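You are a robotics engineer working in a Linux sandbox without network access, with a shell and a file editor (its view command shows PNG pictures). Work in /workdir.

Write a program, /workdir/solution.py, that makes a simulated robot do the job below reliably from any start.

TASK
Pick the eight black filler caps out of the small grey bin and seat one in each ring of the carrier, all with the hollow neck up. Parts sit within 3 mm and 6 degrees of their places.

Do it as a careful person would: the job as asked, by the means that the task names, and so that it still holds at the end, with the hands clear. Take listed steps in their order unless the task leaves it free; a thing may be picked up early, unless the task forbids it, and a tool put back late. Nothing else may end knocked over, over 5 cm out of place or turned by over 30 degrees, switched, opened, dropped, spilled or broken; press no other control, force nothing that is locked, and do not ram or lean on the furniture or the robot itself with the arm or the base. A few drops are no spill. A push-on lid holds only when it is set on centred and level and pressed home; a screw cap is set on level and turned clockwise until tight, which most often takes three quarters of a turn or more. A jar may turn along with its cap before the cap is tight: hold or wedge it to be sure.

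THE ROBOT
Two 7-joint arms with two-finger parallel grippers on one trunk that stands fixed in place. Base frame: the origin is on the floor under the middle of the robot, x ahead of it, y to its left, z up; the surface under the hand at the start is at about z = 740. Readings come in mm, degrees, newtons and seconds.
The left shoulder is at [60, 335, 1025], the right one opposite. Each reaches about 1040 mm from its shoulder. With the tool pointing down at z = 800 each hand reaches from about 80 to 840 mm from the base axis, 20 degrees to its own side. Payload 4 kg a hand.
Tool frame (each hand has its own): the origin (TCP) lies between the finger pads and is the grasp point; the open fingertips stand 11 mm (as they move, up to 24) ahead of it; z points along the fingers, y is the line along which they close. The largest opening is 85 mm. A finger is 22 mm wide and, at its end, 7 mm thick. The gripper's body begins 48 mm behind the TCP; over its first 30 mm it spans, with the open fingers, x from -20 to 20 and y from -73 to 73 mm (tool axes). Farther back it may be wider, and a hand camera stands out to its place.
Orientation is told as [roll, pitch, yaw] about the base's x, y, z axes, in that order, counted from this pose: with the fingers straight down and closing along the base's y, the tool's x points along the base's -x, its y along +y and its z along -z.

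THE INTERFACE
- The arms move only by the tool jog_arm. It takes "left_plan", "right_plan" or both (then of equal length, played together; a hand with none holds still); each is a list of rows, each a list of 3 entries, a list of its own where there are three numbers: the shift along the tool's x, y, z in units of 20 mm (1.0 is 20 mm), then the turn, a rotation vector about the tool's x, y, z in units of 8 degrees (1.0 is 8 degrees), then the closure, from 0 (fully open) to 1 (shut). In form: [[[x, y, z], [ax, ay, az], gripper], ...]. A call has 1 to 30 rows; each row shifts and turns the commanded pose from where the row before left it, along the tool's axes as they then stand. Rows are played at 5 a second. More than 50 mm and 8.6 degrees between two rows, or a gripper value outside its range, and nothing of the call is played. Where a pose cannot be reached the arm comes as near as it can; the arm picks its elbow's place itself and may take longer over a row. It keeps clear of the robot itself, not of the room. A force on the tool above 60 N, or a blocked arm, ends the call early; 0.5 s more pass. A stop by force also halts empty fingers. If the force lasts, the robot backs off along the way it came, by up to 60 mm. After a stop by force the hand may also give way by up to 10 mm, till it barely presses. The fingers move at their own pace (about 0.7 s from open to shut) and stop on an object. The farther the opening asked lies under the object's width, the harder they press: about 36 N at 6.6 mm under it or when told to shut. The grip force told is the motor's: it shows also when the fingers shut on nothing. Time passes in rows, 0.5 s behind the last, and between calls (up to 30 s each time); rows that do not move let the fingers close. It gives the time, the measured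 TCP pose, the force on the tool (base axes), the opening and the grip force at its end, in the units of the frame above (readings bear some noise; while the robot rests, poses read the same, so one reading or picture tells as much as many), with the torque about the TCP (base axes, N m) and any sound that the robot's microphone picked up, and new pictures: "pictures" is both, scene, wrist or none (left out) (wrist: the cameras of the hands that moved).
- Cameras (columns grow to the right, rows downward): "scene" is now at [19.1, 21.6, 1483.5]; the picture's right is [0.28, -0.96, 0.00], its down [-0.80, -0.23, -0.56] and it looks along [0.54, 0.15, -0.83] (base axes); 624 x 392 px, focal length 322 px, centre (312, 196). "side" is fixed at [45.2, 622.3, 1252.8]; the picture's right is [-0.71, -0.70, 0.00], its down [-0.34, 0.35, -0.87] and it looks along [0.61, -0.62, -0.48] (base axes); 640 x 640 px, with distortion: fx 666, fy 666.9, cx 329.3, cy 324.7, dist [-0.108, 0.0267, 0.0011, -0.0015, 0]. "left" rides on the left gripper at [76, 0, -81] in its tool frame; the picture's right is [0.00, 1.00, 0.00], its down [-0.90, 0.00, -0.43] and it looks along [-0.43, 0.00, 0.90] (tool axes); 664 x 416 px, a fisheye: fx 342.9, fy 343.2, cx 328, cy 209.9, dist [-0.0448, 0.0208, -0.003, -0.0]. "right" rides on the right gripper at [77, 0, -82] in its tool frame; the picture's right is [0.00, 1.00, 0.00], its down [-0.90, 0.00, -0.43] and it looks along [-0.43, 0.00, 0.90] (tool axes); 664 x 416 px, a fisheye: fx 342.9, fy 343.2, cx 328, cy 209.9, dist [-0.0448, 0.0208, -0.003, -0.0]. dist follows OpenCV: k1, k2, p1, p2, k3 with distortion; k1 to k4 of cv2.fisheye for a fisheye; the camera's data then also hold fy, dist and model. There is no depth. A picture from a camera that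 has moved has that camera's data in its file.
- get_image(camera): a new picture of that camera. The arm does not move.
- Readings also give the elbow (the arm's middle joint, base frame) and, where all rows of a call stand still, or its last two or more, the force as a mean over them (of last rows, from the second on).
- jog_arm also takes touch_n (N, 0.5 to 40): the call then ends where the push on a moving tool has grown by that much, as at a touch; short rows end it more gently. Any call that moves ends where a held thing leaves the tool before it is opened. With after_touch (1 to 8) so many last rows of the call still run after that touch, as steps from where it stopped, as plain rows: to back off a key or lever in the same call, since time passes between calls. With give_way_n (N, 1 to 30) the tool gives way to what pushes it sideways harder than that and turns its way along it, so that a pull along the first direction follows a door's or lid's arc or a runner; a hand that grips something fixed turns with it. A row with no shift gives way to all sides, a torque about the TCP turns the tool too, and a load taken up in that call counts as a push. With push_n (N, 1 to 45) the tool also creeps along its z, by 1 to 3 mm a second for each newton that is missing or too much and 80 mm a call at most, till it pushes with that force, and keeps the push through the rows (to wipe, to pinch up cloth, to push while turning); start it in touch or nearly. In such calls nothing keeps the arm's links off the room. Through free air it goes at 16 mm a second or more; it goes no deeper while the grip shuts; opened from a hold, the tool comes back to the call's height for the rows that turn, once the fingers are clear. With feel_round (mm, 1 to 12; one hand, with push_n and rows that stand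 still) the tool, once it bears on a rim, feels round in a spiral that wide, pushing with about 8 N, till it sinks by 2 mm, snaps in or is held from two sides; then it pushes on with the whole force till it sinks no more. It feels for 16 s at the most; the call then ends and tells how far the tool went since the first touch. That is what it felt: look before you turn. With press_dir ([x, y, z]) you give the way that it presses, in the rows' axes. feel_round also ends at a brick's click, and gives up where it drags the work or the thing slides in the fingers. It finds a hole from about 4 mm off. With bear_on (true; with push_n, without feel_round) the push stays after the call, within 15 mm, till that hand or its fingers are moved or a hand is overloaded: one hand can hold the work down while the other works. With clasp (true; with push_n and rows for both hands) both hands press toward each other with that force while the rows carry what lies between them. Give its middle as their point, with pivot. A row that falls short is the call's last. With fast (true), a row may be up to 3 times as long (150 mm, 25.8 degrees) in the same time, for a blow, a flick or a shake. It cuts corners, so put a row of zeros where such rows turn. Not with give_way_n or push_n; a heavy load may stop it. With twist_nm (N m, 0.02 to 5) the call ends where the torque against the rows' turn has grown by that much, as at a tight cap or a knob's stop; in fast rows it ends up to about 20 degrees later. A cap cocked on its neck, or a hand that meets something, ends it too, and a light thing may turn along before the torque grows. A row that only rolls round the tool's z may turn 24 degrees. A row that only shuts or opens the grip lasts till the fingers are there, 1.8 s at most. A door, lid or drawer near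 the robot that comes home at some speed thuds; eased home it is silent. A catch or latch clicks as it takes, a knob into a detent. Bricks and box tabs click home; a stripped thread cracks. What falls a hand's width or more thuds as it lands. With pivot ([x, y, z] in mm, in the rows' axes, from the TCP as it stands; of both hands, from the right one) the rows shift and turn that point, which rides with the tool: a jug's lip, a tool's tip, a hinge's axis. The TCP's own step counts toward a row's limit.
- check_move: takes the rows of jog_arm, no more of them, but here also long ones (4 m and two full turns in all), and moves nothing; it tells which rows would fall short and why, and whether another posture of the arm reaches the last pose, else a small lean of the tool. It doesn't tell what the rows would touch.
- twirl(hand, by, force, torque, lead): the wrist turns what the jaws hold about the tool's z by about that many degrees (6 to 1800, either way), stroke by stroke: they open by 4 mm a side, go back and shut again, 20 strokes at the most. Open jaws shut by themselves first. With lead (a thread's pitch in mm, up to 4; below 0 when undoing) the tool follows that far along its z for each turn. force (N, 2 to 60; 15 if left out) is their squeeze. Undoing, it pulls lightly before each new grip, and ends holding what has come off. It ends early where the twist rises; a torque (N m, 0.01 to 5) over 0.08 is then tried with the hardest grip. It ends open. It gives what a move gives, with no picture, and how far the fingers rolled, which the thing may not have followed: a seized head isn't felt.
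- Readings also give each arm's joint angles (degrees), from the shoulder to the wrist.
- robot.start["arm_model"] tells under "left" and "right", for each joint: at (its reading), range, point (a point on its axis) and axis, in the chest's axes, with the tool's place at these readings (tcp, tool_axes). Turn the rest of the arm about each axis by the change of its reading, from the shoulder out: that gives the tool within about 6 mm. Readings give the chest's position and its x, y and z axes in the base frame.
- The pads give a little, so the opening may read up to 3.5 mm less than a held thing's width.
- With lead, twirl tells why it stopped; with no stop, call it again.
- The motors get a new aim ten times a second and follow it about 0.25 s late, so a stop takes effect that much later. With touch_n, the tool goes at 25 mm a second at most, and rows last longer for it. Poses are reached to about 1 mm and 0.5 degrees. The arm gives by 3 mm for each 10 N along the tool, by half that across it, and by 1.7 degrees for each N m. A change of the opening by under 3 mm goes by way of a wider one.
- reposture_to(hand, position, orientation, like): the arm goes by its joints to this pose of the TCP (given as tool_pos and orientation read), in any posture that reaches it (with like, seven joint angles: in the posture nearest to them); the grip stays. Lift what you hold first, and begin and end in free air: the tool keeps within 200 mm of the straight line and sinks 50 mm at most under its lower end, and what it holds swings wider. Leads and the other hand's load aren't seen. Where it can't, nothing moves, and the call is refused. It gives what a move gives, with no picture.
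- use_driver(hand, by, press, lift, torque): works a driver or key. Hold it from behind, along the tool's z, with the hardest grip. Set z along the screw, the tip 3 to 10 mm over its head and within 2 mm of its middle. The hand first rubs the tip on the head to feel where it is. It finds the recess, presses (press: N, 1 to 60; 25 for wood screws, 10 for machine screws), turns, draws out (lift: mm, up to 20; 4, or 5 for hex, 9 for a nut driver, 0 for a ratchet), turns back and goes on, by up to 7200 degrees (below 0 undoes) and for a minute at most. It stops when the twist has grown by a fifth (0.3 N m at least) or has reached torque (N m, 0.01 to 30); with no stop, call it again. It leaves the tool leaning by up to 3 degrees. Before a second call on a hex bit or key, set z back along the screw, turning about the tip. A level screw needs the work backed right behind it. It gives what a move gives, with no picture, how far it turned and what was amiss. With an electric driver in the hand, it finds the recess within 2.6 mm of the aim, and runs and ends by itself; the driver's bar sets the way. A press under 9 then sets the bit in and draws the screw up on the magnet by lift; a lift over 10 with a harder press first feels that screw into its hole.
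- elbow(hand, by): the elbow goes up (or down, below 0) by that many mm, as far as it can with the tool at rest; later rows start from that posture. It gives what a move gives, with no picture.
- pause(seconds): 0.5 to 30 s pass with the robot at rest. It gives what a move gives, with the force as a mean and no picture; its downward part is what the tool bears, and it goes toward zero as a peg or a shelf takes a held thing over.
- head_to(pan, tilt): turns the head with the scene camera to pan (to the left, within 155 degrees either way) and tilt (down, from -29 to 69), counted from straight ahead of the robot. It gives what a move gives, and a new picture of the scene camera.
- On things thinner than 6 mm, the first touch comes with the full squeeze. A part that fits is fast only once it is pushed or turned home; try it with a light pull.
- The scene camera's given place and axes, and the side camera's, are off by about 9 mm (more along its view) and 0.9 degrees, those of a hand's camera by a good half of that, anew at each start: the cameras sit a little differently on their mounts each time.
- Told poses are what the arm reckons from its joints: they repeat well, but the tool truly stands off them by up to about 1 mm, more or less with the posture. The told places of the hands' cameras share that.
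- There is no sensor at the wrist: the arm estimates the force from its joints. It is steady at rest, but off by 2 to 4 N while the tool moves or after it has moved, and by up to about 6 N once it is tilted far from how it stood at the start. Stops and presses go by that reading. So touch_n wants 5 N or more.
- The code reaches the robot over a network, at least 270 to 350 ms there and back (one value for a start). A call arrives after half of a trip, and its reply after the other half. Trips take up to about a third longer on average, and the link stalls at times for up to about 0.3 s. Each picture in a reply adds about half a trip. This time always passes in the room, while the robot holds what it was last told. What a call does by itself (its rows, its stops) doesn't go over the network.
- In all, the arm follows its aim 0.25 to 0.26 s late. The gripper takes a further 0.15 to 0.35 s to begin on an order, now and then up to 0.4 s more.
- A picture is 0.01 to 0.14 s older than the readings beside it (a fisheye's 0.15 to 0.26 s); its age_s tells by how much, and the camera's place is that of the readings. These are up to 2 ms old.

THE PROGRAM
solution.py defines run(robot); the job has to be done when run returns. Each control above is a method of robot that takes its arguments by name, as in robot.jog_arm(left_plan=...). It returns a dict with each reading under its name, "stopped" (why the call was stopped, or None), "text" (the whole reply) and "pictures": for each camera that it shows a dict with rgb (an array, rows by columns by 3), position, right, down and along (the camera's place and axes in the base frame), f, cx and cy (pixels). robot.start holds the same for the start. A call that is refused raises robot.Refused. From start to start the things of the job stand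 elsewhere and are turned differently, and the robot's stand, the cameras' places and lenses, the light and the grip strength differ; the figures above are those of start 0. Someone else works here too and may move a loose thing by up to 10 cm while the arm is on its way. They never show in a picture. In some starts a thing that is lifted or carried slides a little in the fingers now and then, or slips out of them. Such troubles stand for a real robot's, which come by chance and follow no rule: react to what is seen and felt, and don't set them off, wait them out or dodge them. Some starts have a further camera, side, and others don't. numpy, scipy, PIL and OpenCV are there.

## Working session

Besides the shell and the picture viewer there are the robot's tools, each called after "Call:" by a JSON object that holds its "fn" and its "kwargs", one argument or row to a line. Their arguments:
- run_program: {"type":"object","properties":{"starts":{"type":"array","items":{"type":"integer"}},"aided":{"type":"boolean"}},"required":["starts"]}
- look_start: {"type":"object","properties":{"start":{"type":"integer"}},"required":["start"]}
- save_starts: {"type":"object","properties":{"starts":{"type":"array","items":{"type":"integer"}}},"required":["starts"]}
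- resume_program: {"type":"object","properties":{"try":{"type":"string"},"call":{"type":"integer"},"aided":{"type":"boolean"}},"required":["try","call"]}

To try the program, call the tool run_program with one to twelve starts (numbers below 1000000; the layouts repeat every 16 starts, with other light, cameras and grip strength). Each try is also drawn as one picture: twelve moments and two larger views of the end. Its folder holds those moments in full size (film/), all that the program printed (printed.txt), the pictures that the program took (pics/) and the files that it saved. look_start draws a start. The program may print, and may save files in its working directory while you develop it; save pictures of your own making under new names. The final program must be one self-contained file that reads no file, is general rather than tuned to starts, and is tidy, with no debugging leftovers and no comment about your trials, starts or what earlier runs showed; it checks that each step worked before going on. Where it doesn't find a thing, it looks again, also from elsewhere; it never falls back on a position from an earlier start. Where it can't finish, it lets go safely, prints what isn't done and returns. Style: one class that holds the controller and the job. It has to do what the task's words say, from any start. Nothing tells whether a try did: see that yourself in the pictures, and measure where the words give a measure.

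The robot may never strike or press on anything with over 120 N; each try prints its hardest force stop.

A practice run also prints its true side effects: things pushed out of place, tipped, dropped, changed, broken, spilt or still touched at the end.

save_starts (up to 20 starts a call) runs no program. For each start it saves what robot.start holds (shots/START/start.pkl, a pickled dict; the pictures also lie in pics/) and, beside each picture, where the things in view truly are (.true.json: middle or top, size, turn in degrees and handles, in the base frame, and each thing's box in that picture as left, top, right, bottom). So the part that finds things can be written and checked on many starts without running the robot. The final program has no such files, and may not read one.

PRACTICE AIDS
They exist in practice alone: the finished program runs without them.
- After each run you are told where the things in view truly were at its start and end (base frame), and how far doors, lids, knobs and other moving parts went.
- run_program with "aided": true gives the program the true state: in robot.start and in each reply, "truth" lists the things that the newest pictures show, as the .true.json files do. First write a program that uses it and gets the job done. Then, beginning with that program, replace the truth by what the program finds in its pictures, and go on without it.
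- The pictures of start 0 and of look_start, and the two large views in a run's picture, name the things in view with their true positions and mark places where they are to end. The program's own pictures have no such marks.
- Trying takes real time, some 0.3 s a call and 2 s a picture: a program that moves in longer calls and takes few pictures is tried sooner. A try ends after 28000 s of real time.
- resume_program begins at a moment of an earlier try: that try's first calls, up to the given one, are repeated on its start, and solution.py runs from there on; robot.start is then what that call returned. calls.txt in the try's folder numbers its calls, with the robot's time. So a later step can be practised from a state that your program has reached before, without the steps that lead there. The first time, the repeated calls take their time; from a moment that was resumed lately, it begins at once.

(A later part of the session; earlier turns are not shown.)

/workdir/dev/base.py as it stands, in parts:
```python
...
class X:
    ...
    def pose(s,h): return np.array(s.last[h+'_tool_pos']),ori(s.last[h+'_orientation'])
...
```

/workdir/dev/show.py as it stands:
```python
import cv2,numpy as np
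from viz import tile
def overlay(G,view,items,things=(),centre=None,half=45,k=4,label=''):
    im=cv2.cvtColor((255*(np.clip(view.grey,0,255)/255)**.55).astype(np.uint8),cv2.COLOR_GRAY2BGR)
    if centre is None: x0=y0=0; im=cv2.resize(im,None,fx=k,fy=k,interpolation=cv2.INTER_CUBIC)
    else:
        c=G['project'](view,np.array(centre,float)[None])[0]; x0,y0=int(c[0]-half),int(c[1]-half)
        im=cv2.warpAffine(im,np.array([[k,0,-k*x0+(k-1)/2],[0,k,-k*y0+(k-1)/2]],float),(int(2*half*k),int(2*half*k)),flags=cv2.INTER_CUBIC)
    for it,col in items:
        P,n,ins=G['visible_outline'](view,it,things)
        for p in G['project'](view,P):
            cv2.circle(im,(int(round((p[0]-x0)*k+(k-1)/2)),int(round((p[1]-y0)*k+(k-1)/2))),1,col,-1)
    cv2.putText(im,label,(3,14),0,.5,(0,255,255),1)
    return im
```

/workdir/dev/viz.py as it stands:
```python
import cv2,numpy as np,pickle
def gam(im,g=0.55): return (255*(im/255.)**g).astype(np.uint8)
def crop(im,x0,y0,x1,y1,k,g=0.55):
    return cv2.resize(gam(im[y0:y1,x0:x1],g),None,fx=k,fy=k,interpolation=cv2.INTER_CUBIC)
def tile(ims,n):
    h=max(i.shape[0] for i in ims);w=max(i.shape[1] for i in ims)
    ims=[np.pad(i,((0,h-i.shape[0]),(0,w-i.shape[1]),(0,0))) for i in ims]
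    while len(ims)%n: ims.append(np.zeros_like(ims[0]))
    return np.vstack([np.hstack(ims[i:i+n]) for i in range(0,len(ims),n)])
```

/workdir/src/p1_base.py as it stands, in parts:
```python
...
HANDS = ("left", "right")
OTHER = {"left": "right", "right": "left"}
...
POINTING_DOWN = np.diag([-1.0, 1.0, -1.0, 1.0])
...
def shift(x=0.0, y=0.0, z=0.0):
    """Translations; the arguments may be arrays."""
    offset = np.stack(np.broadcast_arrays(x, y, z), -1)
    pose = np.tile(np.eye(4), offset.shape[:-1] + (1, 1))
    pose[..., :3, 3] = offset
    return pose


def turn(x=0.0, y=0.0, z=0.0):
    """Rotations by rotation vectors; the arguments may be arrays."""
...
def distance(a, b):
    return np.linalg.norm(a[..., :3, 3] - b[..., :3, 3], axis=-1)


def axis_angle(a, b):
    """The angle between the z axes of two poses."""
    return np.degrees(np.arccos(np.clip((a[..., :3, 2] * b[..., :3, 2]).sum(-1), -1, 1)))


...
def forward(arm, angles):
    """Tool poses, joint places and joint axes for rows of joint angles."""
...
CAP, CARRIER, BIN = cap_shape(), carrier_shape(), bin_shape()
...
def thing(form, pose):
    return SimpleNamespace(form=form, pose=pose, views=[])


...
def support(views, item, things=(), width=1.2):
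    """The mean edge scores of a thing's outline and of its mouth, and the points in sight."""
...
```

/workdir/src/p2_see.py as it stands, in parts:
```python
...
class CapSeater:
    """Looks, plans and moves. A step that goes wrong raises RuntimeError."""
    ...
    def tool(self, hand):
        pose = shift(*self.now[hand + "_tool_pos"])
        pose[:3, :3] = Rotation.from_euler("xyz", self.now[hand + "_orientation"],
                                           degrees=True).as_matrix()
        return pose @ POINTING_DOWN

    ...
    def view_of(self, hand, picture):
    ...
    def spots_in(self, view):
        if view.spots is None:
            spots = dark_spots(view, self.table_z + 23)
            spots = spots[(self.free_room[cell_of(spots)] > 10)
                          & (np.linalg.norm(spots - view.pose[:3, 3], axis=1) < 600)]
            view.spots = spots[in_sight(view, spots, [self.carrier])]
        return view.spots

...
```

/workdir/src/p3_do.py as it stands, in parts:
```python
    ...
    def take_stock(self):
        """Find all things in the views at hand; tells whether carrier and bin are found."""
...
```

Call:
{"fn": "run_program", "kwargs": {
  "starts": [0,1,6,9],
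  "aided": true
}}

```text
start 0: the program ran to its end; ended at 181 s after 102 calls; force stops 0; side effects: none; picture: runs/007_start0/film.png
truly, at the start (base frame, mm): ring carrier middle [588.0, 221.0, 772.0], turned 22.0 degrees; black filler cap middle [588.0, -22.0, 762.0], turned -70.0 degrees; black filler cap middle [593.0, -114.0, 762.0], turned 25.0 degrees; black filler cap middle [584.0, -200.0, 762.0], turned 160.0 degrees; black filler cap middle [671.0, -59.0, 762.0], turned 70.0 degrees; black filler cap middle [679.0, -157.0, 762.0], turned -140.0 degrees; black filler cap middle [791.0, -27.0, 762.0], turned 174.0 degrees; black filler cap middle [756.0, -108.0, 762.0], turned 115.0 degrees; black filler cap middle [758.0, -198.0, 762.0], turned 50.0 degrees; small parts bin middle [672.0, -110.0, 770.0], turned -90.0 degrees
truly, at the end (base frame, mm): ring carrier middle [588.0, 221.0, 772.0], turned 22.0 degrees; black filler cap middle [650.0, 177.0, 803.0], turned -69.0 degrees; black filler cap middle [593.0, -114.0, 762.0], turned 25.0 degrees; black filler cap middle [723.0, 207.0, 803.0], turned -56.0 degrees; black filler cap middle [501.0, 117.0, 803.0], turned 66.0 degrees; black filler cap middle [574.0, 147.0, 803.0], turned -82.0 degrees; black filler cap middle [791.0, -27.0, 762.0], turned 174.0 degrees; black filler cap middle [756.0, -108.0, 762.0], turned 115.0 degrees; black filler cap middle [758.0, -198.0, 762.0], turned 50.0 degrees; leaflet middle [942.0, 95.0, 873.0], turned -90.0 degrees; small parts bin middle [672.0, -110.0, 770.0], turned -90.0 degrees
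n right 38.2 tilt 10 cost 0.3 [ 677.9 -156.7  762.4]
[80s #37]   look_at err [-0.9  0.4  0.4] tilt 162/162 3 views; caps 7
[86s #40]   grasp right 38.9 F [0.8, 0.0, 0.1]
[88s #41] seat right
[93s #44]   hold True [-0.3 -0.2 -0.3] [ 0.  -8.1  0. ] rim 1.00/12 mouth 0.69/28 err [-0.2  0.5 -0.1] tilt 172/179
[97s #47]   hold True [0.2 0.3 1.4] [-0.   5.7  0. ] rim 0.99/25 mouth 0.87/29 err [ 0.5  0.2 -1.2] tilt 174/172
[101s #49]   release right F [0.6, -1.0, 2.7] cap at [574.4 147.8 803.5] carrier err [-0.6  0.2]
[106s #53]   ring 1 seated err [ 0.2 -0.1 -1. ] tilt 180/180
[106s #53] plan right 38.2 tilt 20 cost 1.2 [588.2 -23.  762.2]
[113s #57]   look_at err [-1.1  0.9  0.3] tilt 162/162 3 views; caps 6
[113s #57] plan right 38.2 tilt 20 cost 0.6 [586.9 -21.1 762.3]
[117s #60]   look_at err [-1.2  0.9  0.2] tilt 162/162 3 views; caps 6
[124s #63]   grasp right 37.5 F [0.9, 0.0, 0.6]
[126s #64] seat right
[129s #67]   hold True [-0.4 -0.   1.6] [-0.  -2.1 -0. ] rim 1.00/5 mouth 0.76/28 err [-1.2  0.2 -2.1] tilt 178/180
[132s #70]   hold True [-0.2 -0.1 -0.5] [-0.  -1.3 -0. ] rim 0.99/20 mouth 0.76/28 err [-1.3 -0.7 -2.4] tilt 179/178
[136s #72]   release right F [0.6, -0.9, 1.5] cap at [648.8 176.4 802. ] carrier err [-0.6  0.3]
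[141s #76]   ring 2 seated err [-1.6 -0.2 -1. ] tilt 180/180
[141s #76] plan right 38.2 tilt -30 cost 1.8 [ 583.3 -199.2  762.2]
[147s #80]   look_at err [-1.1  0.8  0.1] tilt 162/162 1 views; caps 5
[147s #80] plan right 38.2 tilt -30 cost 1.2 [ 582.9 -199.2  762.1]
[152s #83]   look_at err [-1.3  0.4  0.1] tilt 162/162 2 views; caps 5
[158s #86]   grasp right 38.4 F [-0.1, -0.6, 0.8]
[159s #87] seat right
[168s #90]   hold True [0.3 0.2 0.3] [0.5 2.  0. ] rim 0.95/46 mouth 0.00/0 err [ 0.9  1.1 -0.6] tilt 178/178
[171s #93]   hold True [0.8 0.  0.7] [0.1 2.9 0. ] rim 1.00/37 mouth 0.00/0 err [ 0.5  0.4 -2. ] tilt 177/179
[175s #95]   release right F [1.4, -0.5, 3.1] cap at [723.1 207.8 803.8] carrier err [-0.2  0.9]
[180s #99]   ring 3 None err [ 0.   0.2 -0.7] tilt 180/180
Looking again: a cap is not seen to sit in its ring.
   #100 REFUSED reposture_to it found no way there; nothing moved
Looking again: it found no way there; nothing moved.
   #101 REFUSED reposture_to it found no way there; nothing moved
Looking again: it found no way there; nothing moved.
   #102 REFUSED reposture_to it found no way there; nothing moved
Looking again: it found no way there; nothing moved.
Not done: 8 rings have no cap.
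[180s #102] end; cpu 18

start 1: the program ran to its end; ended at 266 s after 112 calls; force stops 0; side effects: rc cap3 is still touched; picture: runs/007_start1/film.png
truly, at the start (base frame, mm): ring carrier middle [640.0, 290.0, 772.0], turned 177.0 degrees; black filler cap middle [588.0, -22.0, 762.0], turned -70.0 degrees; black filler cap middle [486.0, 123.0, 757.0], turned -96.0 degrees; black filler cap middle [584.0, -200.0, 762.0], turned 160.0 degrees; black filler cap middle [671.0, -59.0, 762.0], turned 70.0 degrees; black filler cap middle [679.0, -157.0, 762.0], turned -140.0 degrees; black filler cap middle [773.0, 117.0, 757.0], turned -37.0 degrees; black filler cap middle [756.0, -108.0, 762.0], turned 115.0 degrees; black filler cap middle [769.0, -307.0, 757.0], turned -67.0 degrees; small parts bin middle [672.0, -110.0, 770.0], turned -90.0 degrees
truly, at the end (base frame, mm): ring carrier middle [640.0, 290.0, 772.0], turned 177.0 degrees; black filler cap middle [764.0, 349.0, 803.0], turned -53.0 degrees; black filler cap middle [486.0, 123.0, 757.0], turned -96.0 degrees; black filler cap middle [486.0, 58.0, 941.0], turned -133.0 degrees; black filler cap middle [684.0, 353.0, 803.0], turned 73.0 degrees; black filler cap middle [679.0, -157.0, 762.0], turned -140.0 degrees; black filler cap middle [773.0, 117.0, 757.0], turned -37.0 degrees; black filler cap middle [756.0, -108.0, 762.0], turned 115.0 degrees; black filler cap middle [769.0, -307.0, 757.0], turned -67.0 degrees; small parts bin middle [672.0, -110.0, 770.0], turned -90.0 degrees
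left 38.2 tilt 10 cost 0.9 [587.8 -21.7 761.7]
[73s #35]   look_at err [-0.7  0.3 -0.3] tilt 162/162 3 views; caps 7
[73s #35] plan left 38.2 tilt 10 cost 0.3 [587.3 -21.7 761.7]
[77s #38]   look_at err [-1.2  0.3 -0.4] tilt 162/162 3 views; caps 7
[85s #41]   grasp left 37.7 F [-2.6, -1.4, -2.2]
[87s #42] seat left
[91s #45]   hold True [ 0.4 -0.1 -0.1] [-0.1 -4.7 -0. ] rim 1.00/32 mouth 0.86/27 err [-0.3 -0.5 -0.5] tilt 175/179
[95s #48]   hold True [-0.9  0.2  2.5] [-0.   1.4 -0. ] rim 1.00/18 mouth 0.88/30 err [-0.1 -0.6 -2.8] tilt 179/175
[99s #50]   release left F [-0.7, -0.6, 2.1] cap at [763.2 347.6 802. ] carrier err [-0.5 -0.6]
[103s #54]   ring 0 seated err [-1.5 -1.5 -1.8] tilt 180/180
[103s #54] plan right 38.2 tilt -30 cost 1.8 [ 584.1 -199.8  761.4]
[115s #59]   look_at err [-0.8 -0.4 -0.6] tilt 162/162 1 views; caps 6
[115s #59] plan right 38.2 tilt -30 cost 1.2 [ 583.2 -200.4  761.4]
[119s #62]   look_at err [-0.5 -0.4 -0.5] tilt 162/162 2 views; caps 6
[126s #65]   grasp right 38.9 F [-0.5, 0.0, -0.1]
[128s #66] seat right
   #67 REFUSED reposture_to it found no way there; nothing moved
Looking again: it found no way there; nothing moved.
[139s #73]   ring 3 None err [-161.2    7.    -1.9] tilt 180/180
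[159s #79] survey: filled [0, 1] table 738.7 carrier [639.6 290.2 738.7] bin [ 672.2 -108.9  738.7] caps [(678, -156, 761, 18), (770, -306, 756, 179), (772, 116, 756, 179), (485, 122, 756, 179), (756, -108, 761, 18)]
[159s #79] seat right
   #82 REFUSED reposture_to it found no way there; nothing moved
Looking again: it found no way there; nothing moved.
[185s #88]   ring 3 None err [-161.4    6.8   -1.6] tilt 180/180
[206s #94] survey: filled [0, 1] table 739.3 carrier [639.4 290.  739.3] bin [ 671.9 -108.7  739.3] caps [(678, -156, 761, 18), (769, -306, 756, 179), (772, 116, 756, 179), (485, 122, 756, 179), (756, -108, 761, 18)]
[206s #94] seat right
   #97 REFUSED reposture_to it found no way there; nothing moved
Looking again: it found no way there; nothing moved.
[233s #103]   ring 3 None err [-161.5    7.    -1.9] tilt 180/180
[253s #109] survey: filled [0, 1] table 739.2 carrier [639.4 289.9 739.2] bin [ 671.8 -109.2  739.2] caps [(678, -156, 761, 18), (769, -306, 756, 179), (772, 116, 756, 179), (485, 122, 756, 179), (756, -107, 761, 18)]
[253s #109] seat right
   #112 REFUSED reposture_to it found no way there; nothing moved
Looking again: it found no way there; nothing moved.
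Not done: 6 rings have no cap.
[266s #112] end; cpu 35

start 6: the program ran to its end; ended at 619 s after 382 calls; force stops 0; side effects: none; picture: runs/007_start6/film.png
truly, at the start (base frame, mm): ring carrier middle [593.0, 242.0, 772.0], turned 101.0 degrees; black filler cap middle [538.0, -72.0, 762.0], turned -70.0 degrees; black filler cap middle [504.0, -154.0, 762.0], turned -7.0 degrees; black filler cap middle [534.0, -250.0, 762.0], turned 160.0 degrees; black filler cap middle [621.0, -109.0, 762.0], turned 70.0 degrees; black filler cap middle [629.0, -207.0, 762.0], turned -140.0 degrees; black filler cap middle [737.0, -47.0, 762.0], turned 143.0 degrees; black filler cap middle [706.0, -158.0, 762.0], turned 115.0 degrees; black filler cap middle [708.0, -248.0, 762.0], turned 50.0 degrees; small parts bin middle [622.0, -160.0, 770.0], turned -90.0 degrees; leaflet middle [887.0, 50.0, 873.0], turned -90.0 degrees
truly, at the end (base frame, mm): ring carrier middle [593.0, 242.0, 772.0], turned 101.0 degrees; black filler cap middle [538.0, -72.0, 762.0], turned -70.0 degrees; black filler cap middle [504.0, -154.0, 762.0], turned -7.0 degrees; black filler cap middle [534.0, -250.0, 762.0], turned 160.0 degrees; black filler cap middle [633.0, 372.0, 803.0], turned 79.0 degrees; black filler cap middle [629.0, -207.0, 762.0], turned -140.0 degrees; black filler cap middle [737.0, -47.0, 762.0], turned 143.0 degrees; black filler cap middle [706.0, -158.0, 762.0], turned 115.0 degrees; black filler cap middle [708.0, -248.0, 762.0], turned 50.0 degrees; small parts bin middle [622.0, -160.0, 770.0], turned -90.0 degrees; leaflet middle [887.0, 50.0, 873.0], turned -90.0 degrees
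lan left 38.2 tilt 10 cost 0.3 [537.6 -71.2 762.1]
[454s #278]   look_at gone
[454s #278] plan left 38.2 tilt 10 cost 0.3 [537.6 -71.2 762.1]
[460s #282]   look_at gone
[460s #282] plan left 38.2 tilt 10 cost 0.3 [537.6 -71.2 762.1]
[466s #286]   look_at gone
[466s #286] plan left 38.2 tilt 10 cost 0.3 [537.6 -71.2 762.1]
[472s #290]   look_at gone
[472s #290] plan left 38.2 tilt 10 cost 0.3 [537.6 -71.2 762.1]
[479s #294]   look_at gone
[479s #294] plan left 38.2 tilt 10 cost 0.3 [537.6 -71.2 762.1]
[486s #298]   look_at gone
[486s #298] plan left 38.2 tilt 10 cost 0.3 [537.6 -71.2 762.1]
[492s #302]   look_at gone
[492s #302] plan left 38.2 tilt 10 cost 0.3 [537.6 -71.2 762.1]
[498s #306]   look_at gone
[498s #306] plan left 38.2 tilt 10 cost 0.3 [537.6 -71.2 762.1]
[505s #310]   look_at gone
[505s #310] plan left 38.2 tilt 10 cost 0.3 [537.6 -71.2 762.1]
[511s #314]   look_at gone
[511s #314] plan left 38.2 tilt 10 cost 0.3 [537.6 -71.2 762.1]
[517s #318]   look_at gone
[517s #318] plan left 38.2 tilt 10 cost 0.3 [537.6 -71.2 762.1]
[524s #322]   look_at gone
[524s #322] plan left 38.2 tilt 10 cost 0.3 [537.6 -71.2 762.1]
[530s #326]   look_at gone
[530s #326] plan left 38.2 tilt 10 cost 0.3 [537.6 -71.2 762.1]
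[536s #330]   look_at gone
[536s #330] plan left 38.2 tilt 10 cost 0.3 [537.6 -71.2 762.1]
[542s #334]   look_at gone
[542s #334] plan left 38.2 tilt 10 cost 0.3 [537.6 -71.2 762.1]
[548s #338]   look_at gone
[548s #338] plan left 38.2 tilt 10 cost 0.3 [537.6 -71.2 762.1]
[554s #342]   look_at gone
[554s #342] plan left 38.2 tilt 10 cost 0.3 [537.6 -71.2 762.1]
[561s #346]   look_at gone
[561s #346] plan left 38.2 tilt 10 cost 0.3 [537.6 -71.2 762.1]
[567s #350]   look_at gone
[567s #350] plan left 38.2 tilt 10 cost 0.3 [537.6 -71.2 762.1]
[574s #354]   look_at gone
[574s #354] plan left 38.2 tilt 10 cost 0.3 [537.6 -71.2 762.1]
[580s #358]   look_at gone
[580s #358] plan left 38.2 tilt 10 cost 0.3 [537.6 -71.2 762.1]
[586s #362]   look_at gone
[586s #362] plan left 38.2 tilt 10 cost 0.3 [537.6 -71.2 762.1]
[593s #366]   look_at gone
[593s #366] plan left 38.2 tilt 10 cost 0.3 [537.6 -71.2 762.1]
[599s #370]   look_at gone
[599s #370] plan left 38.2 tilt 10 cost 0.3 [537.6 -71.2 762.1]
[606s #374]   look_at gone
[606s #374] plan left 38.2 tilt 10 cost 0.3 [537.6 -71.2 762.1]
[612s #378]   look_at gone
[612s #378] plan left 38.2 tilt 10 cost 0.3 [537.6 -71.2 762.1]
[618s #382]   look_at gone
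Not done: 7 rings have no cap.
[618s #382] end; cpu 204

start 9: the program ran to its end; ended at 693 s after 444 calls; force stops 0; side effects: none; picture: runs/007_start9/film.png
truly, at the start (base frame, mm): ring carrier middle [585.0, 92.0, 772.0], turned 12.0 degrees; black filler cap middle [538.0, -172.0, 762.0], turned -70.0 degrees; black filler cap middle [517.0, -450.0, 757.0], turned 85.0 degrees; black filler cap middle [534.0, -350.0, 762.0], turned 160.0 degrees; black filler cap middle [621.0, -209.0, 762.0], turned 70.0 degrees; black filler cap middle [629.0, -307.0, 762.0], turned -140.0 degrees; black filler cap middle [710.0, -171.0, 762.0], turned -20.0 degrees; black filler cap middle [706.0, -258.0, 762.0], turned 115.0 degrees; black filler cap middle [872.0, -345.0, 757.0], turned -80.0 degrees; small parts bin middle [622.0, -260.0, 770.0], turned -90.0 degrees
truly, at the end (base frame, mm): ring carrier middle [585.0, 92.0, 772.0], turned 12.0 degrees; black filler cap middle [538.0, -172.0, 762.0], turned -70.0 degrees; black filler cap middle [517.0, -450.0, 757.0], turned 85.0 degrees; black filler cap middle [534.0, -350.0, 762.0], turned 160.0 degrees; black filler cap middle [621.0, -209.0, 762.0], turned 70.0 degrees; black filler cap middle [341.0, 29.0, 757.0], turned -111.0 degrees; black filler cap middle [710.0, -171.0, 762.0], turned -20.0 degrees; black filler cap middle [706.0, -258.0, 762.0], turned 115.0 degrees; black filler cap middle [872.0, -345.0, 757.0], turned -80.0 degrees; small parts bin middle [622.0, -260.0, 770.0], turned -90.0 degrees; leaflet middle [894.0, -49.0, 873.0], turned -89.0 degrees
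]
[553s #347]   look_at gone
[556s #348] plan right 38.2 tilt 10 cost 0.3 [ 706.6 -258.3  762.2]
[560s #352]   look_at gone
[560s #352] plan right 38.2 tilt 10 cost 0.3 [ 706.6 -258.3  762.2]
[566s #356]   look_at gone
[566s #356] plan right 38.2 tilt 10 cost 0.3 [ 706.6 -258.3  762.2]
[572s #360]   look_at err [ 0.6 -0.3  0.2] tilt 162/162 3 views; caps 8
[572s #360] plan right 38.2 tilt 10 cost 0.3 [ 706.6 -258.3  762.2]
[576s #363]   look_at gone
[579s #364] plan right 38.2 tilt 10 cost 0.3 [ 706.6 -258.3  762.2]
[582s #368]   look_at gone
[582s #368] plan right 38.2 tilt 10 cost 0.3 [ 706.6 -258.3  762.2]
[588s #372]   look_at gone
[588s #372] plan right 38.2 tilt 10 cost 0.3 [ 706.6 -258.3  762.2]
[594s #376]   look_at gone
[594s #376] plan right 38.2 tilt 10 cost 0.3 [ 706.6 -258.3  762.2]
[600s #380]   look_at gone
[600s #380] plan right 38.2 tilt 10 cost 0.3 [ 706.6 -258.3  762.2]
[606s #384]   look_at gone
[606s #384] plan right 38.2 tilt 10 cost 0.3 [ 706.6 -258.3  762.2]
[612s #388]   look_at gone
[612s #388] plan right 38.2 tilt 10 cost 0.3 [ 706.6 -258.3  762.2]
[618s #392]   look_at gone
[618s #392] plan right 38.2 tilt 10 cost 0.3 [ 706.6 -258.3  762.2]
[624s #396]   look_at gone
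[624s #396] plan right 38.2 tilt 10 cost 0.3 [ 706.6 -258.3  762.2]
[630s #400]   look_at gone
[630s #400] plan right 38.2 tilt 10 cost 0.3 [ 706.6 -258.3  762.2]
[636s #404]   look_at gone
[636s #404] plan right 38.2 tilt 10 cost 0.3 [ 706.6 -258.3  762.2]
[642s #408]   look_at err [ 0.6 -0.3  0.2] tilt 162/162 3 views; caps 8
[642s #408] plan right 38.2 tilt 10 cost 0.3 [ 706.6 -258.3  762.2]
[646s #411]   look_at gone
[649s #412] plan right 38.2 tilt 10 cost 0.3 [ 706.6 -258.3  762.2]
[653s #416]   look_at gone
[653s #416] plan right 38.2 tilt 10 cost 0.3 [ 706.6 -258.3  762.2]
[659s #420]   look_at gone
[659s #420] plan right 38.2 tilt 10 cost 0.3 [ 706.6 -258.3  762.2]
[664s #424]   look_at err [ 0.6 -0.3  0.2] tilt 162/162 3 views; caps 8
[664s #424] plan right 38.2 tilt 10 cost 0.3 [ 706.6 -258.3  762.2]
[669s #427]   look_at gone
[671s #428] plan right 38.2 tilt 10 cost 0.3 [ 706.6 -258.3  762.2]
[675s #432]   look_at gone
[675s #432] plan right 38.2 tilt 10 cost 0.3 [ 706.6 -258.3  762.2]
[681s #436]   look_at gone
[681s #436] plan right 38.2 tilt 10 cost 0.3 [ 706.6 -258.3  762.2]
[687s #440]   look_at gone
[687s #440] plan right 38.2 tilt 10 cost 0.3 [ 706.6 -258.3  762.2]
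[692s #444]   look_at gone
Not done: 8 rings have no cap.
[692s #444] end; cpu 184
```

```bash
cd /workdir && ls runs | tail -5 && head -c 2600 runs/007_start0/printed.txt && echo ...... && head -50 runs/007_start6/printed.txt | cut -c1-260 && echo ..... && head -40 runs/007_start9/printed.txt | cut -c1-260
```

```text
006_start9
007_start0
007_start1
007_start6
007_start9
[23s #6]   ring 6 None err [ 13.1 317.2  40. ] tilt 180/162
[23s #6] survey: filled [] table 739.7 carrier [587.8 220.9 739.8] bin [ 672.  -109.7  739.5] caps [(670, -59, 762, 18), (678, -156, 761, 18), (583, -199, 762, 18), (587, -20, 762, 18), (790, -26, 762, 179), (757, -197, 762, 179), (755, -108, 761, 18), (592, -113, 761, 179)]
[23s #6] plan right 38.2 tilt -10 cost 0.7 [670.8 -59.3 762.4]
[39s #11]   look_at err [-0.4 -0.   0.4] tilt 162/162 3 views; caps 8
[39s #11] plan right 38.2 tilt -10 cost 0.3 [670.6 -59.  762.4]
[44s #14]   look_at err [-0.6  0.1  0.1] tilt 162/162 3 views; caps 8
[50s #17]   grasp right 38.9 F [0.6, -0.3, 0.8]
[52s #18] seat right
[56s #21]   hold True [-1.7  0.1  1. ] [-0.  -0.7  0. ] rim 1.00/34 mouth 0.97/29 err [-1.5  0.7 -0.9] tilt 179/180
[60s #24]   hold True [ 0. -0.  0.] [-0.1 -0.   0. ] rim 1.00/33 mouth 0.95/29 err [-2.   0.7 -0.7] tilt 180/179
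[64s #26]   release right F [0.7, -0.7, 3.4] cap at [500.  118.  803.1] carrier err [-0.7  0.9]
[69s #30]   ring 0 seated err [-1.2  0.7 -0.7] tilt 180/180
[69s #30] plan right 38.2 tilt 10 cost 0.6 [ 678.3 -156.7  761.9]
[74s #34]   look_at err [-1.1  0.3  0.4] tilt 162/162 3 views; caps 7
[74s #34] plan right 38.2 tilt 10 cost 0.3 [ 677.9 -156.7  762.4]
[80s #37]   look_at err [-0.9  0.4  0.4] tilt 162/162 3 views; caps 7
[86s #40]   grasp right 38.9 F [0.8, 0.0, 0.1]
[88s #41] seat right
[93s #44]   hold True [-0.3 -0.2 -0.3] [ 0.  -8.1  0. ] rim 1.00/12 mouth 0.69/28 err [-0.2  0.5 -0.1] tilt 172/179
[97s #47]   hold True [0.2 0.3 1.4] [-0.   5.7  0. ] rim 0.99/25 mouth 0.87/29 err [ 0.5  0.2 -1.2] tilt 174/172
[101s #49]   release right F [0.6, -1.0, 2.7] cap at [574.4 147.8 803.5] carrier err [-0.6  0.2]
[106s #53]   ring 1 seated err [ 0.2 -0.1 -1. ] tilt 180/180
[106s #53] plan right 38.2 tilt 20 cost 1.2 [588.2 -23.  762.2]
[113s #57]   look_at err [-1.1  0.9  0.3] tilt 162/162 3 views; caps 6
[113s #57] plan right 38.2 tilt 20 cost 0.6 [586.9 -21.1 762.3]
[117s #60]   look_at err [-1.2  0.9  0.2] tilt 162/162 3 views; caps 6
[124s #63]   grasp right 37.5 F [0.9, 0.0, 0.6]
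[126s #64] seat right
[129s #67]   hold True [-0.4 -0.   1.6] [-0.  -2.1 -0. ] rim 1.00/5 mouth 0.76/28 err [-1.2  0.2 -2.1] tilt 178/180
[132s #70]   hold True [-0.2 -0.1 -0.5] [-0.  -1.3 -0. ] rim 0.99/20 mouth 0.76/28 err [-1.3 -0.7 -2.4] tilt 179/178
[136s #72]   release right F [0.6, -0.9, 1.5] cap at [648.8 176.4 802. ] carrier err [-0.6  0.3]
[141s #76]   ring 2 seated err [-1.6 -0.2 -1. ] tilt 180/180
[141s #76] plan right 38.2 tilt -30 cost 1.8 [ 583.3 -199.2  762.2]
[147s #80]   look......
[22s #6] survey: filled [] table 739.6 carrier [593.1 241.8 739.8] bin [ 621.7 -159.2  739.4] caps [(621, -109, 761, 18), (537, -70, 762, 18), (628, -206, 761, 18), (533, -249, 761, 18), (705, -157, 762, 18), (707, -247, 762, 179), (470, -190, 768, 112), (736,
[22s #6] plan left 38.2 tilt 0 cost 0.7 [ 621.  -109.3  762. ]
[38s #11]   look_at err [ 0.2 -0.4 -0. ] tilt 162/162 3 views; caps 9
[38s #11] plan left 38.2 tilt 0 cost 0.4 [ 621.2 -109.4  762. ]
[42s #14]   look_at err [-0.2 -0.4 -0. ] tilt 162/162 3 views; caps 9
[49s #17]   grasp left 37.3 F [1.8, 1.0, 0.5]
[51s #18] seat left
[56s #21]   hold True [-0.5  0.1  0.2] [-0.  -4.9 -0. ] rim 1.00/28 mouth 0.84/26 err [-0.5 -0.3  0.2] tilt 175/179
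[59s #24]   hold True [-0.4 -0.1  0.8] [0.1 0.2 0. ] rim 0.98/25 mouth 0.86/27 err [-0.7  0.2 -1.1] tilt 180/175
[64s #26]   release left F [1.5, 1.6, 2.3] cap at [633.  372.  803.9] carrier err [-0.8 -0.5]
[68s #30]   ring 3 seated err [-0.9 -0.5 -0.4] tilt 180/180
[68s #30] plan left 38.2 tilt 10 cost 1.0 [537.6 -70.4 762.3]
[75s #34]   look_at err [-0.4  0.8  0.1] tilt 161/162 3 views; caps 8
[75s #34] plan left 38.2 tilt 10 cost 0.3 [537.6 -71.2 762.1]
[80s #37]   look_at gone
[84s #38] plan left 38.2 tilt 10 cost 0.3 [537.6 -71.2 762.1]
[88s #42]   look_at gone
[88s #42] plan left 38.2 tilt 10 cost 0.3 [537.6 -71.2 762.1]
[94s #46]   look_at gone
[94s #46] plan left 38.2 tilt 10 cost 0.3 [537.6 -71.2 762.1]
[99s #50]   look_at gone
[99s #50] plan left 38.2 tilt 10 cost 0.3 [537.6 -71.2 762.1]
[106s #54]   look_at gone
[106s #54] plan left 38.2 tilt 10 cost 0.3 [537.6 -71.2 762.1]
[112s #58]   look_at gone
[112s #58] plan left 38.2 tilt 10 cost 0.3 [537.6 -71.2 762.1]
[118s #62]   look_at gone
[118s #62] plan left 38.2 tilt 10 cost 0.3 [537.6 -71.2 762.1]
[124s #66]   look_at gone
[124s #66] plan left 38.2 tilt 10 cost 0.3 [537.6 -71.2 762.1]
[130s #70]   look_at gone
[130s #70] plan left 38.2 tilt 10 cost 0.3 [537.6 -71.2 762.1]
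[136s #74]   look_at gone
[136s #74] plan left 38.2 tilt 10 cost 0.3 [537.6 -71.2 762.1]
[143s #78]   look_at gone
[143s #78] plan left 38.2 tilt 10 cost 0.3 [537.6 -71.2 762.1]
[149s #82]   look_at gone
[149s #82] plan left 38.2 tilt 10 cost 0.3 [537.6 -71.2 762.1]
[155s #86]   look_at gone
[155s #86] plan left 38.2 tilt 10 cost 0.3 [537.6 -71.2 762.1]
[161s #90]   look_at gone
[161s #90] plan left 38.2 tilt 10 cost 0.3 [537.6 -71.2 762.1]
[167s #94]   look_at gone
[167s #94] plan left 38.2 tilt 10 cost 0.3 [537.6 -71.2 762.1]
[174s #98]   look_at gone
[174s #98] plan left 38.2 tilt 10 cost 0.3 [537.6 -71.2 762.1]
[180s #102]   look_at gone
[180s #102] plan left 38.2 tilt 10 cost 0.3 [537.6 -71.2 762.1]
[186s #106]   look_at gone
[186s #106] plan left 38.2 tilt 10 cost 0.3 [537.6 -71.2 762.1]
.....
[20s #7] survey: filled [] table 739.8 carrier [585.1  92.1 740. ] bin [ 621.9 -259.6  739.5] caps [(628, -307, 761, 18), (706, -257, 762, 19), (621, -209, 761, 18), (871, -344, 756, 179), (537, -170, 761, 18), (516, -449, 757, 179), (710, -169, 762, 179), (53
[20s #7] plan right 38.2 tilt 10 cost 0.6 [ 628.5 -307.1  761.8]
[37s #12]   look_at err [-0.4 -0.3 -0.1] tilt 162/162 3 views; caps 8
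[37s #12] plan right 38.2 tilt 10 cost 0.3 [ 628.6 -307.3  761.9]
[42s #15]   look_at err [-0.4 -0.4  0.1] tilt 162/162 3 views; caps 8
[48s #18]   grasp right 37.2 F [0.0, 1.0, -0.7]
[50s #19] seat right
[54s #22]   hold True [ 0.1  0.  -1.6] [-0.1 -4.7 -0. ] rim 1.00/29 mouth 0.76/25 err [ 0.7 -0.1  1.6] tilt 175/179
[57s #25]   hold True [-0.4  0.2  0.5] [-0.1  0.   0. ] rim 1.00/14 mouth 0.81/27 err [-0.1 -0.6 -0. ] tilt 180/175
   #27 jog_arm stopped=stopped in row 7 (right hand): the force on the tool changed by as much as was asked; the commanded pose now lies on the row's line, as far along as the tool got stopped in row 7 (right hand): the force on the tool changed by as much as 
Looking again: a cap met the ring's rim.
[72s #34]   ring 0 None err [-56.8 176.2  40.3] tilt 180/162
[116s #48] survey: filled [] table 739.8 carrier [585.   92.1 739.8] bin [ 621.3 -260.   739.8] caps [(706, -258, 762, 18), (709, -170, 762, 179), (620, -209, 762, 18), (872, -344, 757, 179), (533, -347, 762, 18), (537, -171, 762, 18), (519, -448, 763, 113)]
[116s #48] seat right
[125s #51]   hold True [ 0.2 -0.1 -0.2] [-0.   3.5 -0. ] rim 0.99/33 mouth 0.88/25 err [-0.   0.1  0.4] tilt 176/172
[125s #51] put_down right
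[131s #54]   hold True [ 0.  -0.1 -0.1] [ 0.  -0.3 -0. ] rim 1.00/52 mouth 0.87/25 err [-0.2 -0.3  1.2] tilt 180/175
[136s #56]   release right F [0.4, 1.3, 2.0] cap at [339.9  29.7 759. ] carrier err [-0.  0.]
[141s #60] plan right 38.2 tilt 10 cost 0.9 [ 706.6 -258.3  762.2]
[148s #64]   look_at gone
[148s #64] plan right 38.2 tilt 10 cost 0.3 [ 706.6 -258.3  762.2]
[153s #68]   look_at gone
[153s #68] plan right 38.2 tilt 10 cost 0.3 [ 706.6 -258.3  762.2]
[158s #72]   look_at gone
[158s #72] plan right 38.2 tilt 10 cost 0.3 [ 706.6 -258.3  762.2]
[164s #76]   look_at gone
[164s #76] plan right 38.2 tilt 10 cost 0.3 [ 706.6 -258.3  762.2]
[170s #80]   look_at gone
[170s #80] plan right 38.2 tilt 10 cost 0.3 [ 706.6 -258.3  762.2]
[176s #84]   look_at gone
[176s #84] plan right 38.2 tilt 10 cost 0.3 [ 706.6 -258.3  762.2]
[181s #88]   look_at gone
[181s #88] plan right 38.2 tilt 10 cost 0.3 [ 706.6 -258.3  762.2]
[187s #92]   look_at gone
[187s #92] plan right 38.2 tilt 10 cost 0.3 [ 706.6 -258.3  762.2]
[193s #96]   look_at gone
[193s #96] plan right 38.2 tilt 10 cost 0.3 [ 706.6 -258.3  762.2]
[198s #100]   look_at gone
[198s #100] plan right 38.2 tilt 10 cost 0.3 [ 706.6 -258.3  762.2]
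[204s #104]   look_at gone
```

```bash
cd /workdir && cat > dev/lg.py <<'E'
import sys,time,pickle,glob,numpy as np,cv2
sys.path.insert(0,'/workdir/dev')
np.set_printoptions(precision=1,suppress=True,linewidth=190)
exec(''.join(open('/workdir/src/'+f).read() for f in ('p1_base.py','p2_see.py','p3_do.py')))
def unpack(r):
    r=dict(r); r['pictures']={k:dict(p,rgb=cv2.imdecode(np.frombuffer(p['rgb'],np.uint8),1)) for k,p in r['pictures'].items()}; return r
def load(run): return pickle.load(open(f'/workdir/runs/{run}/log.pkl','rb'))
def readings(L,n):
    while isinstance(L[n][2],str) or 'left_tool_pos' not in L[n][2]: n-=1
    return L[n][2]
def true_cap(t):
    c=np.array(t['centre'],float)
    return shift(*c)@turn(z=t['yaw'])@turn(t['tilt']-180)
E
cat > /tmp/a.py <<'E'
exec(open('/workdir/dev/lg.py').read())
for run in ('007_start0','007_start1'):
    L=load(run); J=CapSeater(SimpleNamespace(start=unpack(L[0][2])))
    for n,(name,kw,r) in enumerate(L):
        if name=='reposture_to':
            p=readings(L,n-1); h=kw['hand']; o=OTHER[h]
            q0=np.array(p[h+'_joint angles']); q1=np.array(kw['like']); T=forward(J.arms[h],np.linspace(q0,q1,17))[0]
            line=np.linspace(T[0],T[-1],17)
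            if isinstance(r,str) or n<12: print(run,n,h,'REFUSED' if isinstance(r,str) else f"ok dt {r['t']-p['t']:.1f} qerr {np.abs(q1-r[h+'_joint angles']).max():.1f}",q0.round(),q1.round(),p[h+'_tool_pos'],np.round(kw['position']),'sag',round(line[:,2,3].min()-T[:,2,3].min()),'bulge',round(distance(T,line).max()),'other',p[o+'_tool_pos'],np.round(p[o+'_joint angles']))
E
python3 /tmp/a.py
```

```text
007_start0 1 left ok dt 9.9 qerr 1.3 [ -0.  12. -27.  85.   5.  84. 153.] [ 18.  21.   0.  91.  11.  45. -24.] [418.4, 190.6, 1098.1] [ 610.  190. 1020.] sag 0 bulge 10 other [426.1, -171.1, 1084.5] [-10.  17. -46.  85.  12.  83. 145.]
007_start0 4 right ok dt 10.1 qerr 1.4 [-10.  17. -46.  85.  12.  83. 145.] [ 18.  21.   0.  91.  11.  45. -24.] [426.1, -171.1, 1084.5] [ 610. -190. 1020.] sag 0 bulge 18 other [609.6, 190.0, 1019.7] [ 19.  21.   1.  91.  10.  45. -23.]
007_start0 7 left ok dt 10.6 qerr 0.7 [ 19.  21.   1.  91.  10.  45. -23.] [ -9.  -4.   0. 120.  -0.  65.   9.] [609.6, 190.0, 1019.7] [ 310.  370. 1000.] sag 0 bulge 42 other [610.1, -190.1, 1019.8] [ 17.  21.  -1.  91.  12.  45. -25.]
007_start0 8 right ok dt 2.8 qerr 0.7 [ 17.  21.  -1.  91.  12.  45. -25.] [ 27.  52.   0.  55.   7.  68. -50.] [610.1, -190.2, 1019.7] [665. -57. 885.] sag 0 bulge 16 other [309.6, 370.4, 999.8] [ -9.  -4.   1. 120.   0.  65.   9.]
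007_start0 100 left REFUSED [ -9.  -4.   1. 120.   0.  65.   9.] [ 18.  21.   0.  91.  11.  45. -24.] [310.0, 370.1, 999.8] [ 610.  190. 1020.] sag 0 bulge 42 other [714.7, 203.6, 884.9] [ 44.  63.   1.  42.  18.  44. 148.]
007_start0 101 left REFUSED [ -9.  -4.   1. 120.   0.  65.   9.] [ 18.  21.   0.  91.  11.  45. -24.] [310.0, 370.1, 999.8] [ 610.  190. 1020.] sag 0 bulge 42 other [714.7, 203.6, 884.9] [ 44.  63.   1.  42.  18.  44. 148.]
007_start0 102 left REFUSED [ -9.  -4.   1. 120.   0.  65.   9.] [ 18.  21.   0.  91.  11.  45. -24.] [310.0, 370.1, 999.8] [ 610.  190. 1020.] sag 0 bulge 42 other [714.7, 203.6, 884.9] [ 44.  63.   1.  42.  18.  44. 148.]
007_start1 1 left ok dt 4.8 qerr 0.3 [-34.  42. -76.  83.  40.  86. 139.] [-13.  26. -41.  82.  22.  75.  64.] [516.5, 285.0, 1017.4] [ 533.  237. 1034.] sag 5 bulge 14 other [443.4, -122.0, 1059.1] [  3.  22. -37.  82.  13.  81. 140.]
007_start1 2 left ok dt 5.5 qerr 0.3 [-13.  26. -41.  82.  22.  75.  63.] [ 18.  21.   0.  91.  11.  45. -24.] [533.4, 236.9, 1033.9] [ 610.  190. 1020.] sag 9 bulge 17 other [443.4, -122.0, 1059.1] [  3.  22. -37.  82.  13.  81. 140.]
007_start1 5 right ok dt 9.8 qerr 0.3 [  3.  22. -37.  82.  13.  81. 140.] [ 18.  21.   0.  91.  11.  45. -24.] [443.4, -122.0, 1059.1] [ 610. -190. 1020.] sag 2 bulge 20 other [610.0, 190.0, 1020.1] [ 18.  21.  -0.  91.  11.  45. -25.]
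007_start1 8 right ok dt 9.7 qerr 6.9 [ 18.  21.   0.  91.  11.  45. -24.] [ -9.  -4.   0. 120.   0.  64.   9.] [609.9, -190.4, 1019.8] [ 310. -370.  999.] sag 0 bulge 42 other [610.0, 190.0, 1020.0] [ 18.  21.  -0.  91.  11.  45. -25.]
007_start1 9 left ok dt 2.3 qerr 0.6 [ 18.  21.  -0.  91.  11.  45. -25.] [ 34.  50.   0.  61.   5.  51. -45.] [609.9, 190.0, 1020.0] [663. -49. 884.] sag 0 bulge 21 other [309.6, -370.1, 999.2] [ -2.  -5.   6. 120.   0.  64.   9.]
007_start1 67 right REFUSED [18. 45. -2. 71. 11. 72. 49.] [ 62.  65.   0.  33.  20.  58. 138.] [583.4, -201.4, 884.3] [517. 356. 884.] sag 10 bulge 80 other [310.2, 370.6, 998.9] [-10.  -4.  -1. 120.   0.  64.  10.]
007_start1 82 right REFUSED [40. 30. -2. 84.  1. 52. 97.] [ 62.  66.   0.  33.  20.  58. 138.] [488.4, 48.8, 966.0] [517. 357. 884.] sag 0 bulge 33 other [310.1, 370.4, 998.8] [ -7.  -4.   3. 120.   0.  64.   9.]
007_start1 97 right REFUSED [41. 30. -1. 84. -0. 53. 98.] [ 62.  65.   0.  33.  20.  58. 138.] [488.3, 48.8, 966.3] [517. 357. 884.] sag 0 bulge 33 other [309.8, 370.5, 998.9] [ -6.  -4.   3. 120.   0.  64.   9.]
007_start1 112 right REFUSED [41. 30. -0. 84. -0. 53. 98.] [ 63.  65.   0.  33.  20.  58. 137.] [487.7, 49.1, 966.8] [517. 357. 884.] sag 0 bulge 32 other [310.0, 370.1, 999.0] [ -7.  -4.   2. 120.   0.  64.   9.]
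```

```bash
cd /workdir && cat >> dev/lg.py <<'E'
import show
from viz import tile
class Stop(BaseException): pass
class Replay:
    """Gives the recorded replies in order, whatever is asked; stops after call n."""
    Refused=type('Refused',(Exception,),{})
    def __init__(s,L,n): s.L,s.i,s.n=L,0,n; s.start=unpack(L[0][2])
    def __getattr__(s,name):
        def call(**kw):
            if s.i>=s.n or s.i+1>=len(s.L) or s.L[s.i+1][0]!=name: raise Stop(f'{s.i} {name}')
            s.i+=1; r=s.L[s.i][2]
            if isinstance(r,str): raise s.Refused(r)
            return unpack(r)
        return call
def surveyed(run):
    """A job calibrated on the first two pictures of a run."""
    L=load(run); J=CapSeater(SimpleNamespace(start=unpack(L[0][2])))
    J.views=[J.view_of(h,J.robot.start['pictures'][h]) for h in HANDS]
    for n in [n for n,e in enumerate(L) if e[0]=='get_image'][:2]: J.views.append(view_at(J,L,n))
    J.take_stock(); return J,L
def view_at(J,L,n):
    J.now=readings(L,n); h=L[n][1]['camera']
    return J.view_of(h,unpack(L[n][2])['pictures'][h])
def truth_caps(L,n): return [t for t in L[n][2]['truth'] if 'cap' in t['name']]
G=globals()
E
cat > /tmp/a.py <<'E'
exec(open('/workdir/dev/lg.py').read())
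ims=[]
for run,ns,gs in (('007_start6',(21,24),(37,42)),('007_start9',(22,54),(64,)),('007_start0',(44,90),(99,))):
    J,L=surveyed(run)
    for n in ns:
        v=view_at(J,L,n); t=min(truth_caps(L,n),key=lambda t:np.linalg.norm(t['centre']-v.tool[:3,3]))
        c=thing(CAP,true_cap(t)); print(run,n,t['centre'],t['tilt'],v.tool[:3,3],axis_angle(v.tool,POINTING_DOWN))
        ims.append(show.overlay(G,v,[(c,(0,0,255))],(),c.pose[:3,3],100,2.4,f'{run} {n}'))
    for n in gs:
        v=view_at(J,L,n); t=min(truth_caps(L,n),key=lambda t:np.linalg.norm(t['centre']-v.tool[:3,3]))
        c=thing(CAP,true_cap(t)); print(run,n,t['centre'],t['tilt'],v.tool[:3,3],support([v],c),J.spots_in(v))
        ims.append(show.overlay(G,v,[(c,(0,0,255))],(),c.pose[:3,3],100,2.4,f'{run} {n}'))
cv2.imwrite('/workdir/v/a.png',tile(ims,4))
E
python3 /tmp/a.py
```

```text
007_start6 21 [633.0, 372.0, 859.0] 179 [633.  371.9 884.4] 0.10000000000019954
007_start6 24 [633.0, 371.0, 827.0] 175 [631.  371.  851.8] 4.804155115901078
007_start6 37 [538.0, -72.0, 762.0] 162 [545.9 -72.8 837.1] namespace(rim=np.float64(0.3985118865966797), mouth=np.float64(0.7279032468795776), count=np.int64(71), mouth_count=np.int64(32)) [[ 539.   -72.   762.6]
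 [ 692.  -147.   762.6]
 [ 626.  -192.   762.6]
 [ 242.    63.   762.6]
 [ 239.   117.   762.6]
 [ 458.   -27.   762.6]
 [ 482.  -147.   762.6]]
007_start6 42 [538.0, -72.0, 762.0] 162 [546.8 -72.4 884.6] namespace(rim=np.float64(0.5174966895061991), mouth=np.float64(0.5468431711196899), count=np.int64(69), mouth_count=np.int64(32)) [[ 704.  -159.   762.6]
 [ 539.   -75.   762.6]
 [ 542.  -231.   762.6]
 [ 704.  -246.   762.6]
 [ 227.    39.   762.6]
 [ 227.   165.   762.6]
 [ 509.  -144.   762.6]
 [ 473.  -153.   762.6]
 [ 470.   -30.   762.6]]
007_start9 22 [637.0, 38.0, 859.0] 179 [636.2  37.2 884.9] 9.799999999999972
007_start9 54 [340.0, 30.0, 859.0] 175 [337.7  29.8 884.8] 11.10044479196414
007_start9 64 [706.0, -258.0, 762.0] 162 [ 694.2 -258.3  884.5] namespace(rim=np.float64(0.22810490429401398), mouth=np.float64(0.7665584683418274), count=np.int64(64), mouth_count=np.int64(32)) [[ 623.  -210.   762.8]
 [ 866.  -345.   762.8]
 [ 539.  -174.   762.8]
 [ 713.  -177.   762.8]
 [ 707.  -258.   762.8]
 [ 977.  -237.   762.8]
 [ 479.  -117.   762.8]
 [ 758.  -111.   762.8]
 [ 611.  -120.   762.8]]
007_start0 44 [574.0, 147.0, 859.0] 179 [572.4 147.1 884.6] 9.800505205909737
007_start0 90 [722.0, 206.0, 858.0] 178 [716.7 204.2 884.7] 30.001360318445595
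007_start0 99 [723.0, 207.0, 803.0] 180 [714.7 203.6 884.9] namespace(rim=np.float64(0.32412067847915843), mouth=np.float64(0.9688338041305542), count=np.int64(79), mouth_count=np.int64(32)) [[ 995.   114.   762.7]
 [1037.   306.   762.7]]
```

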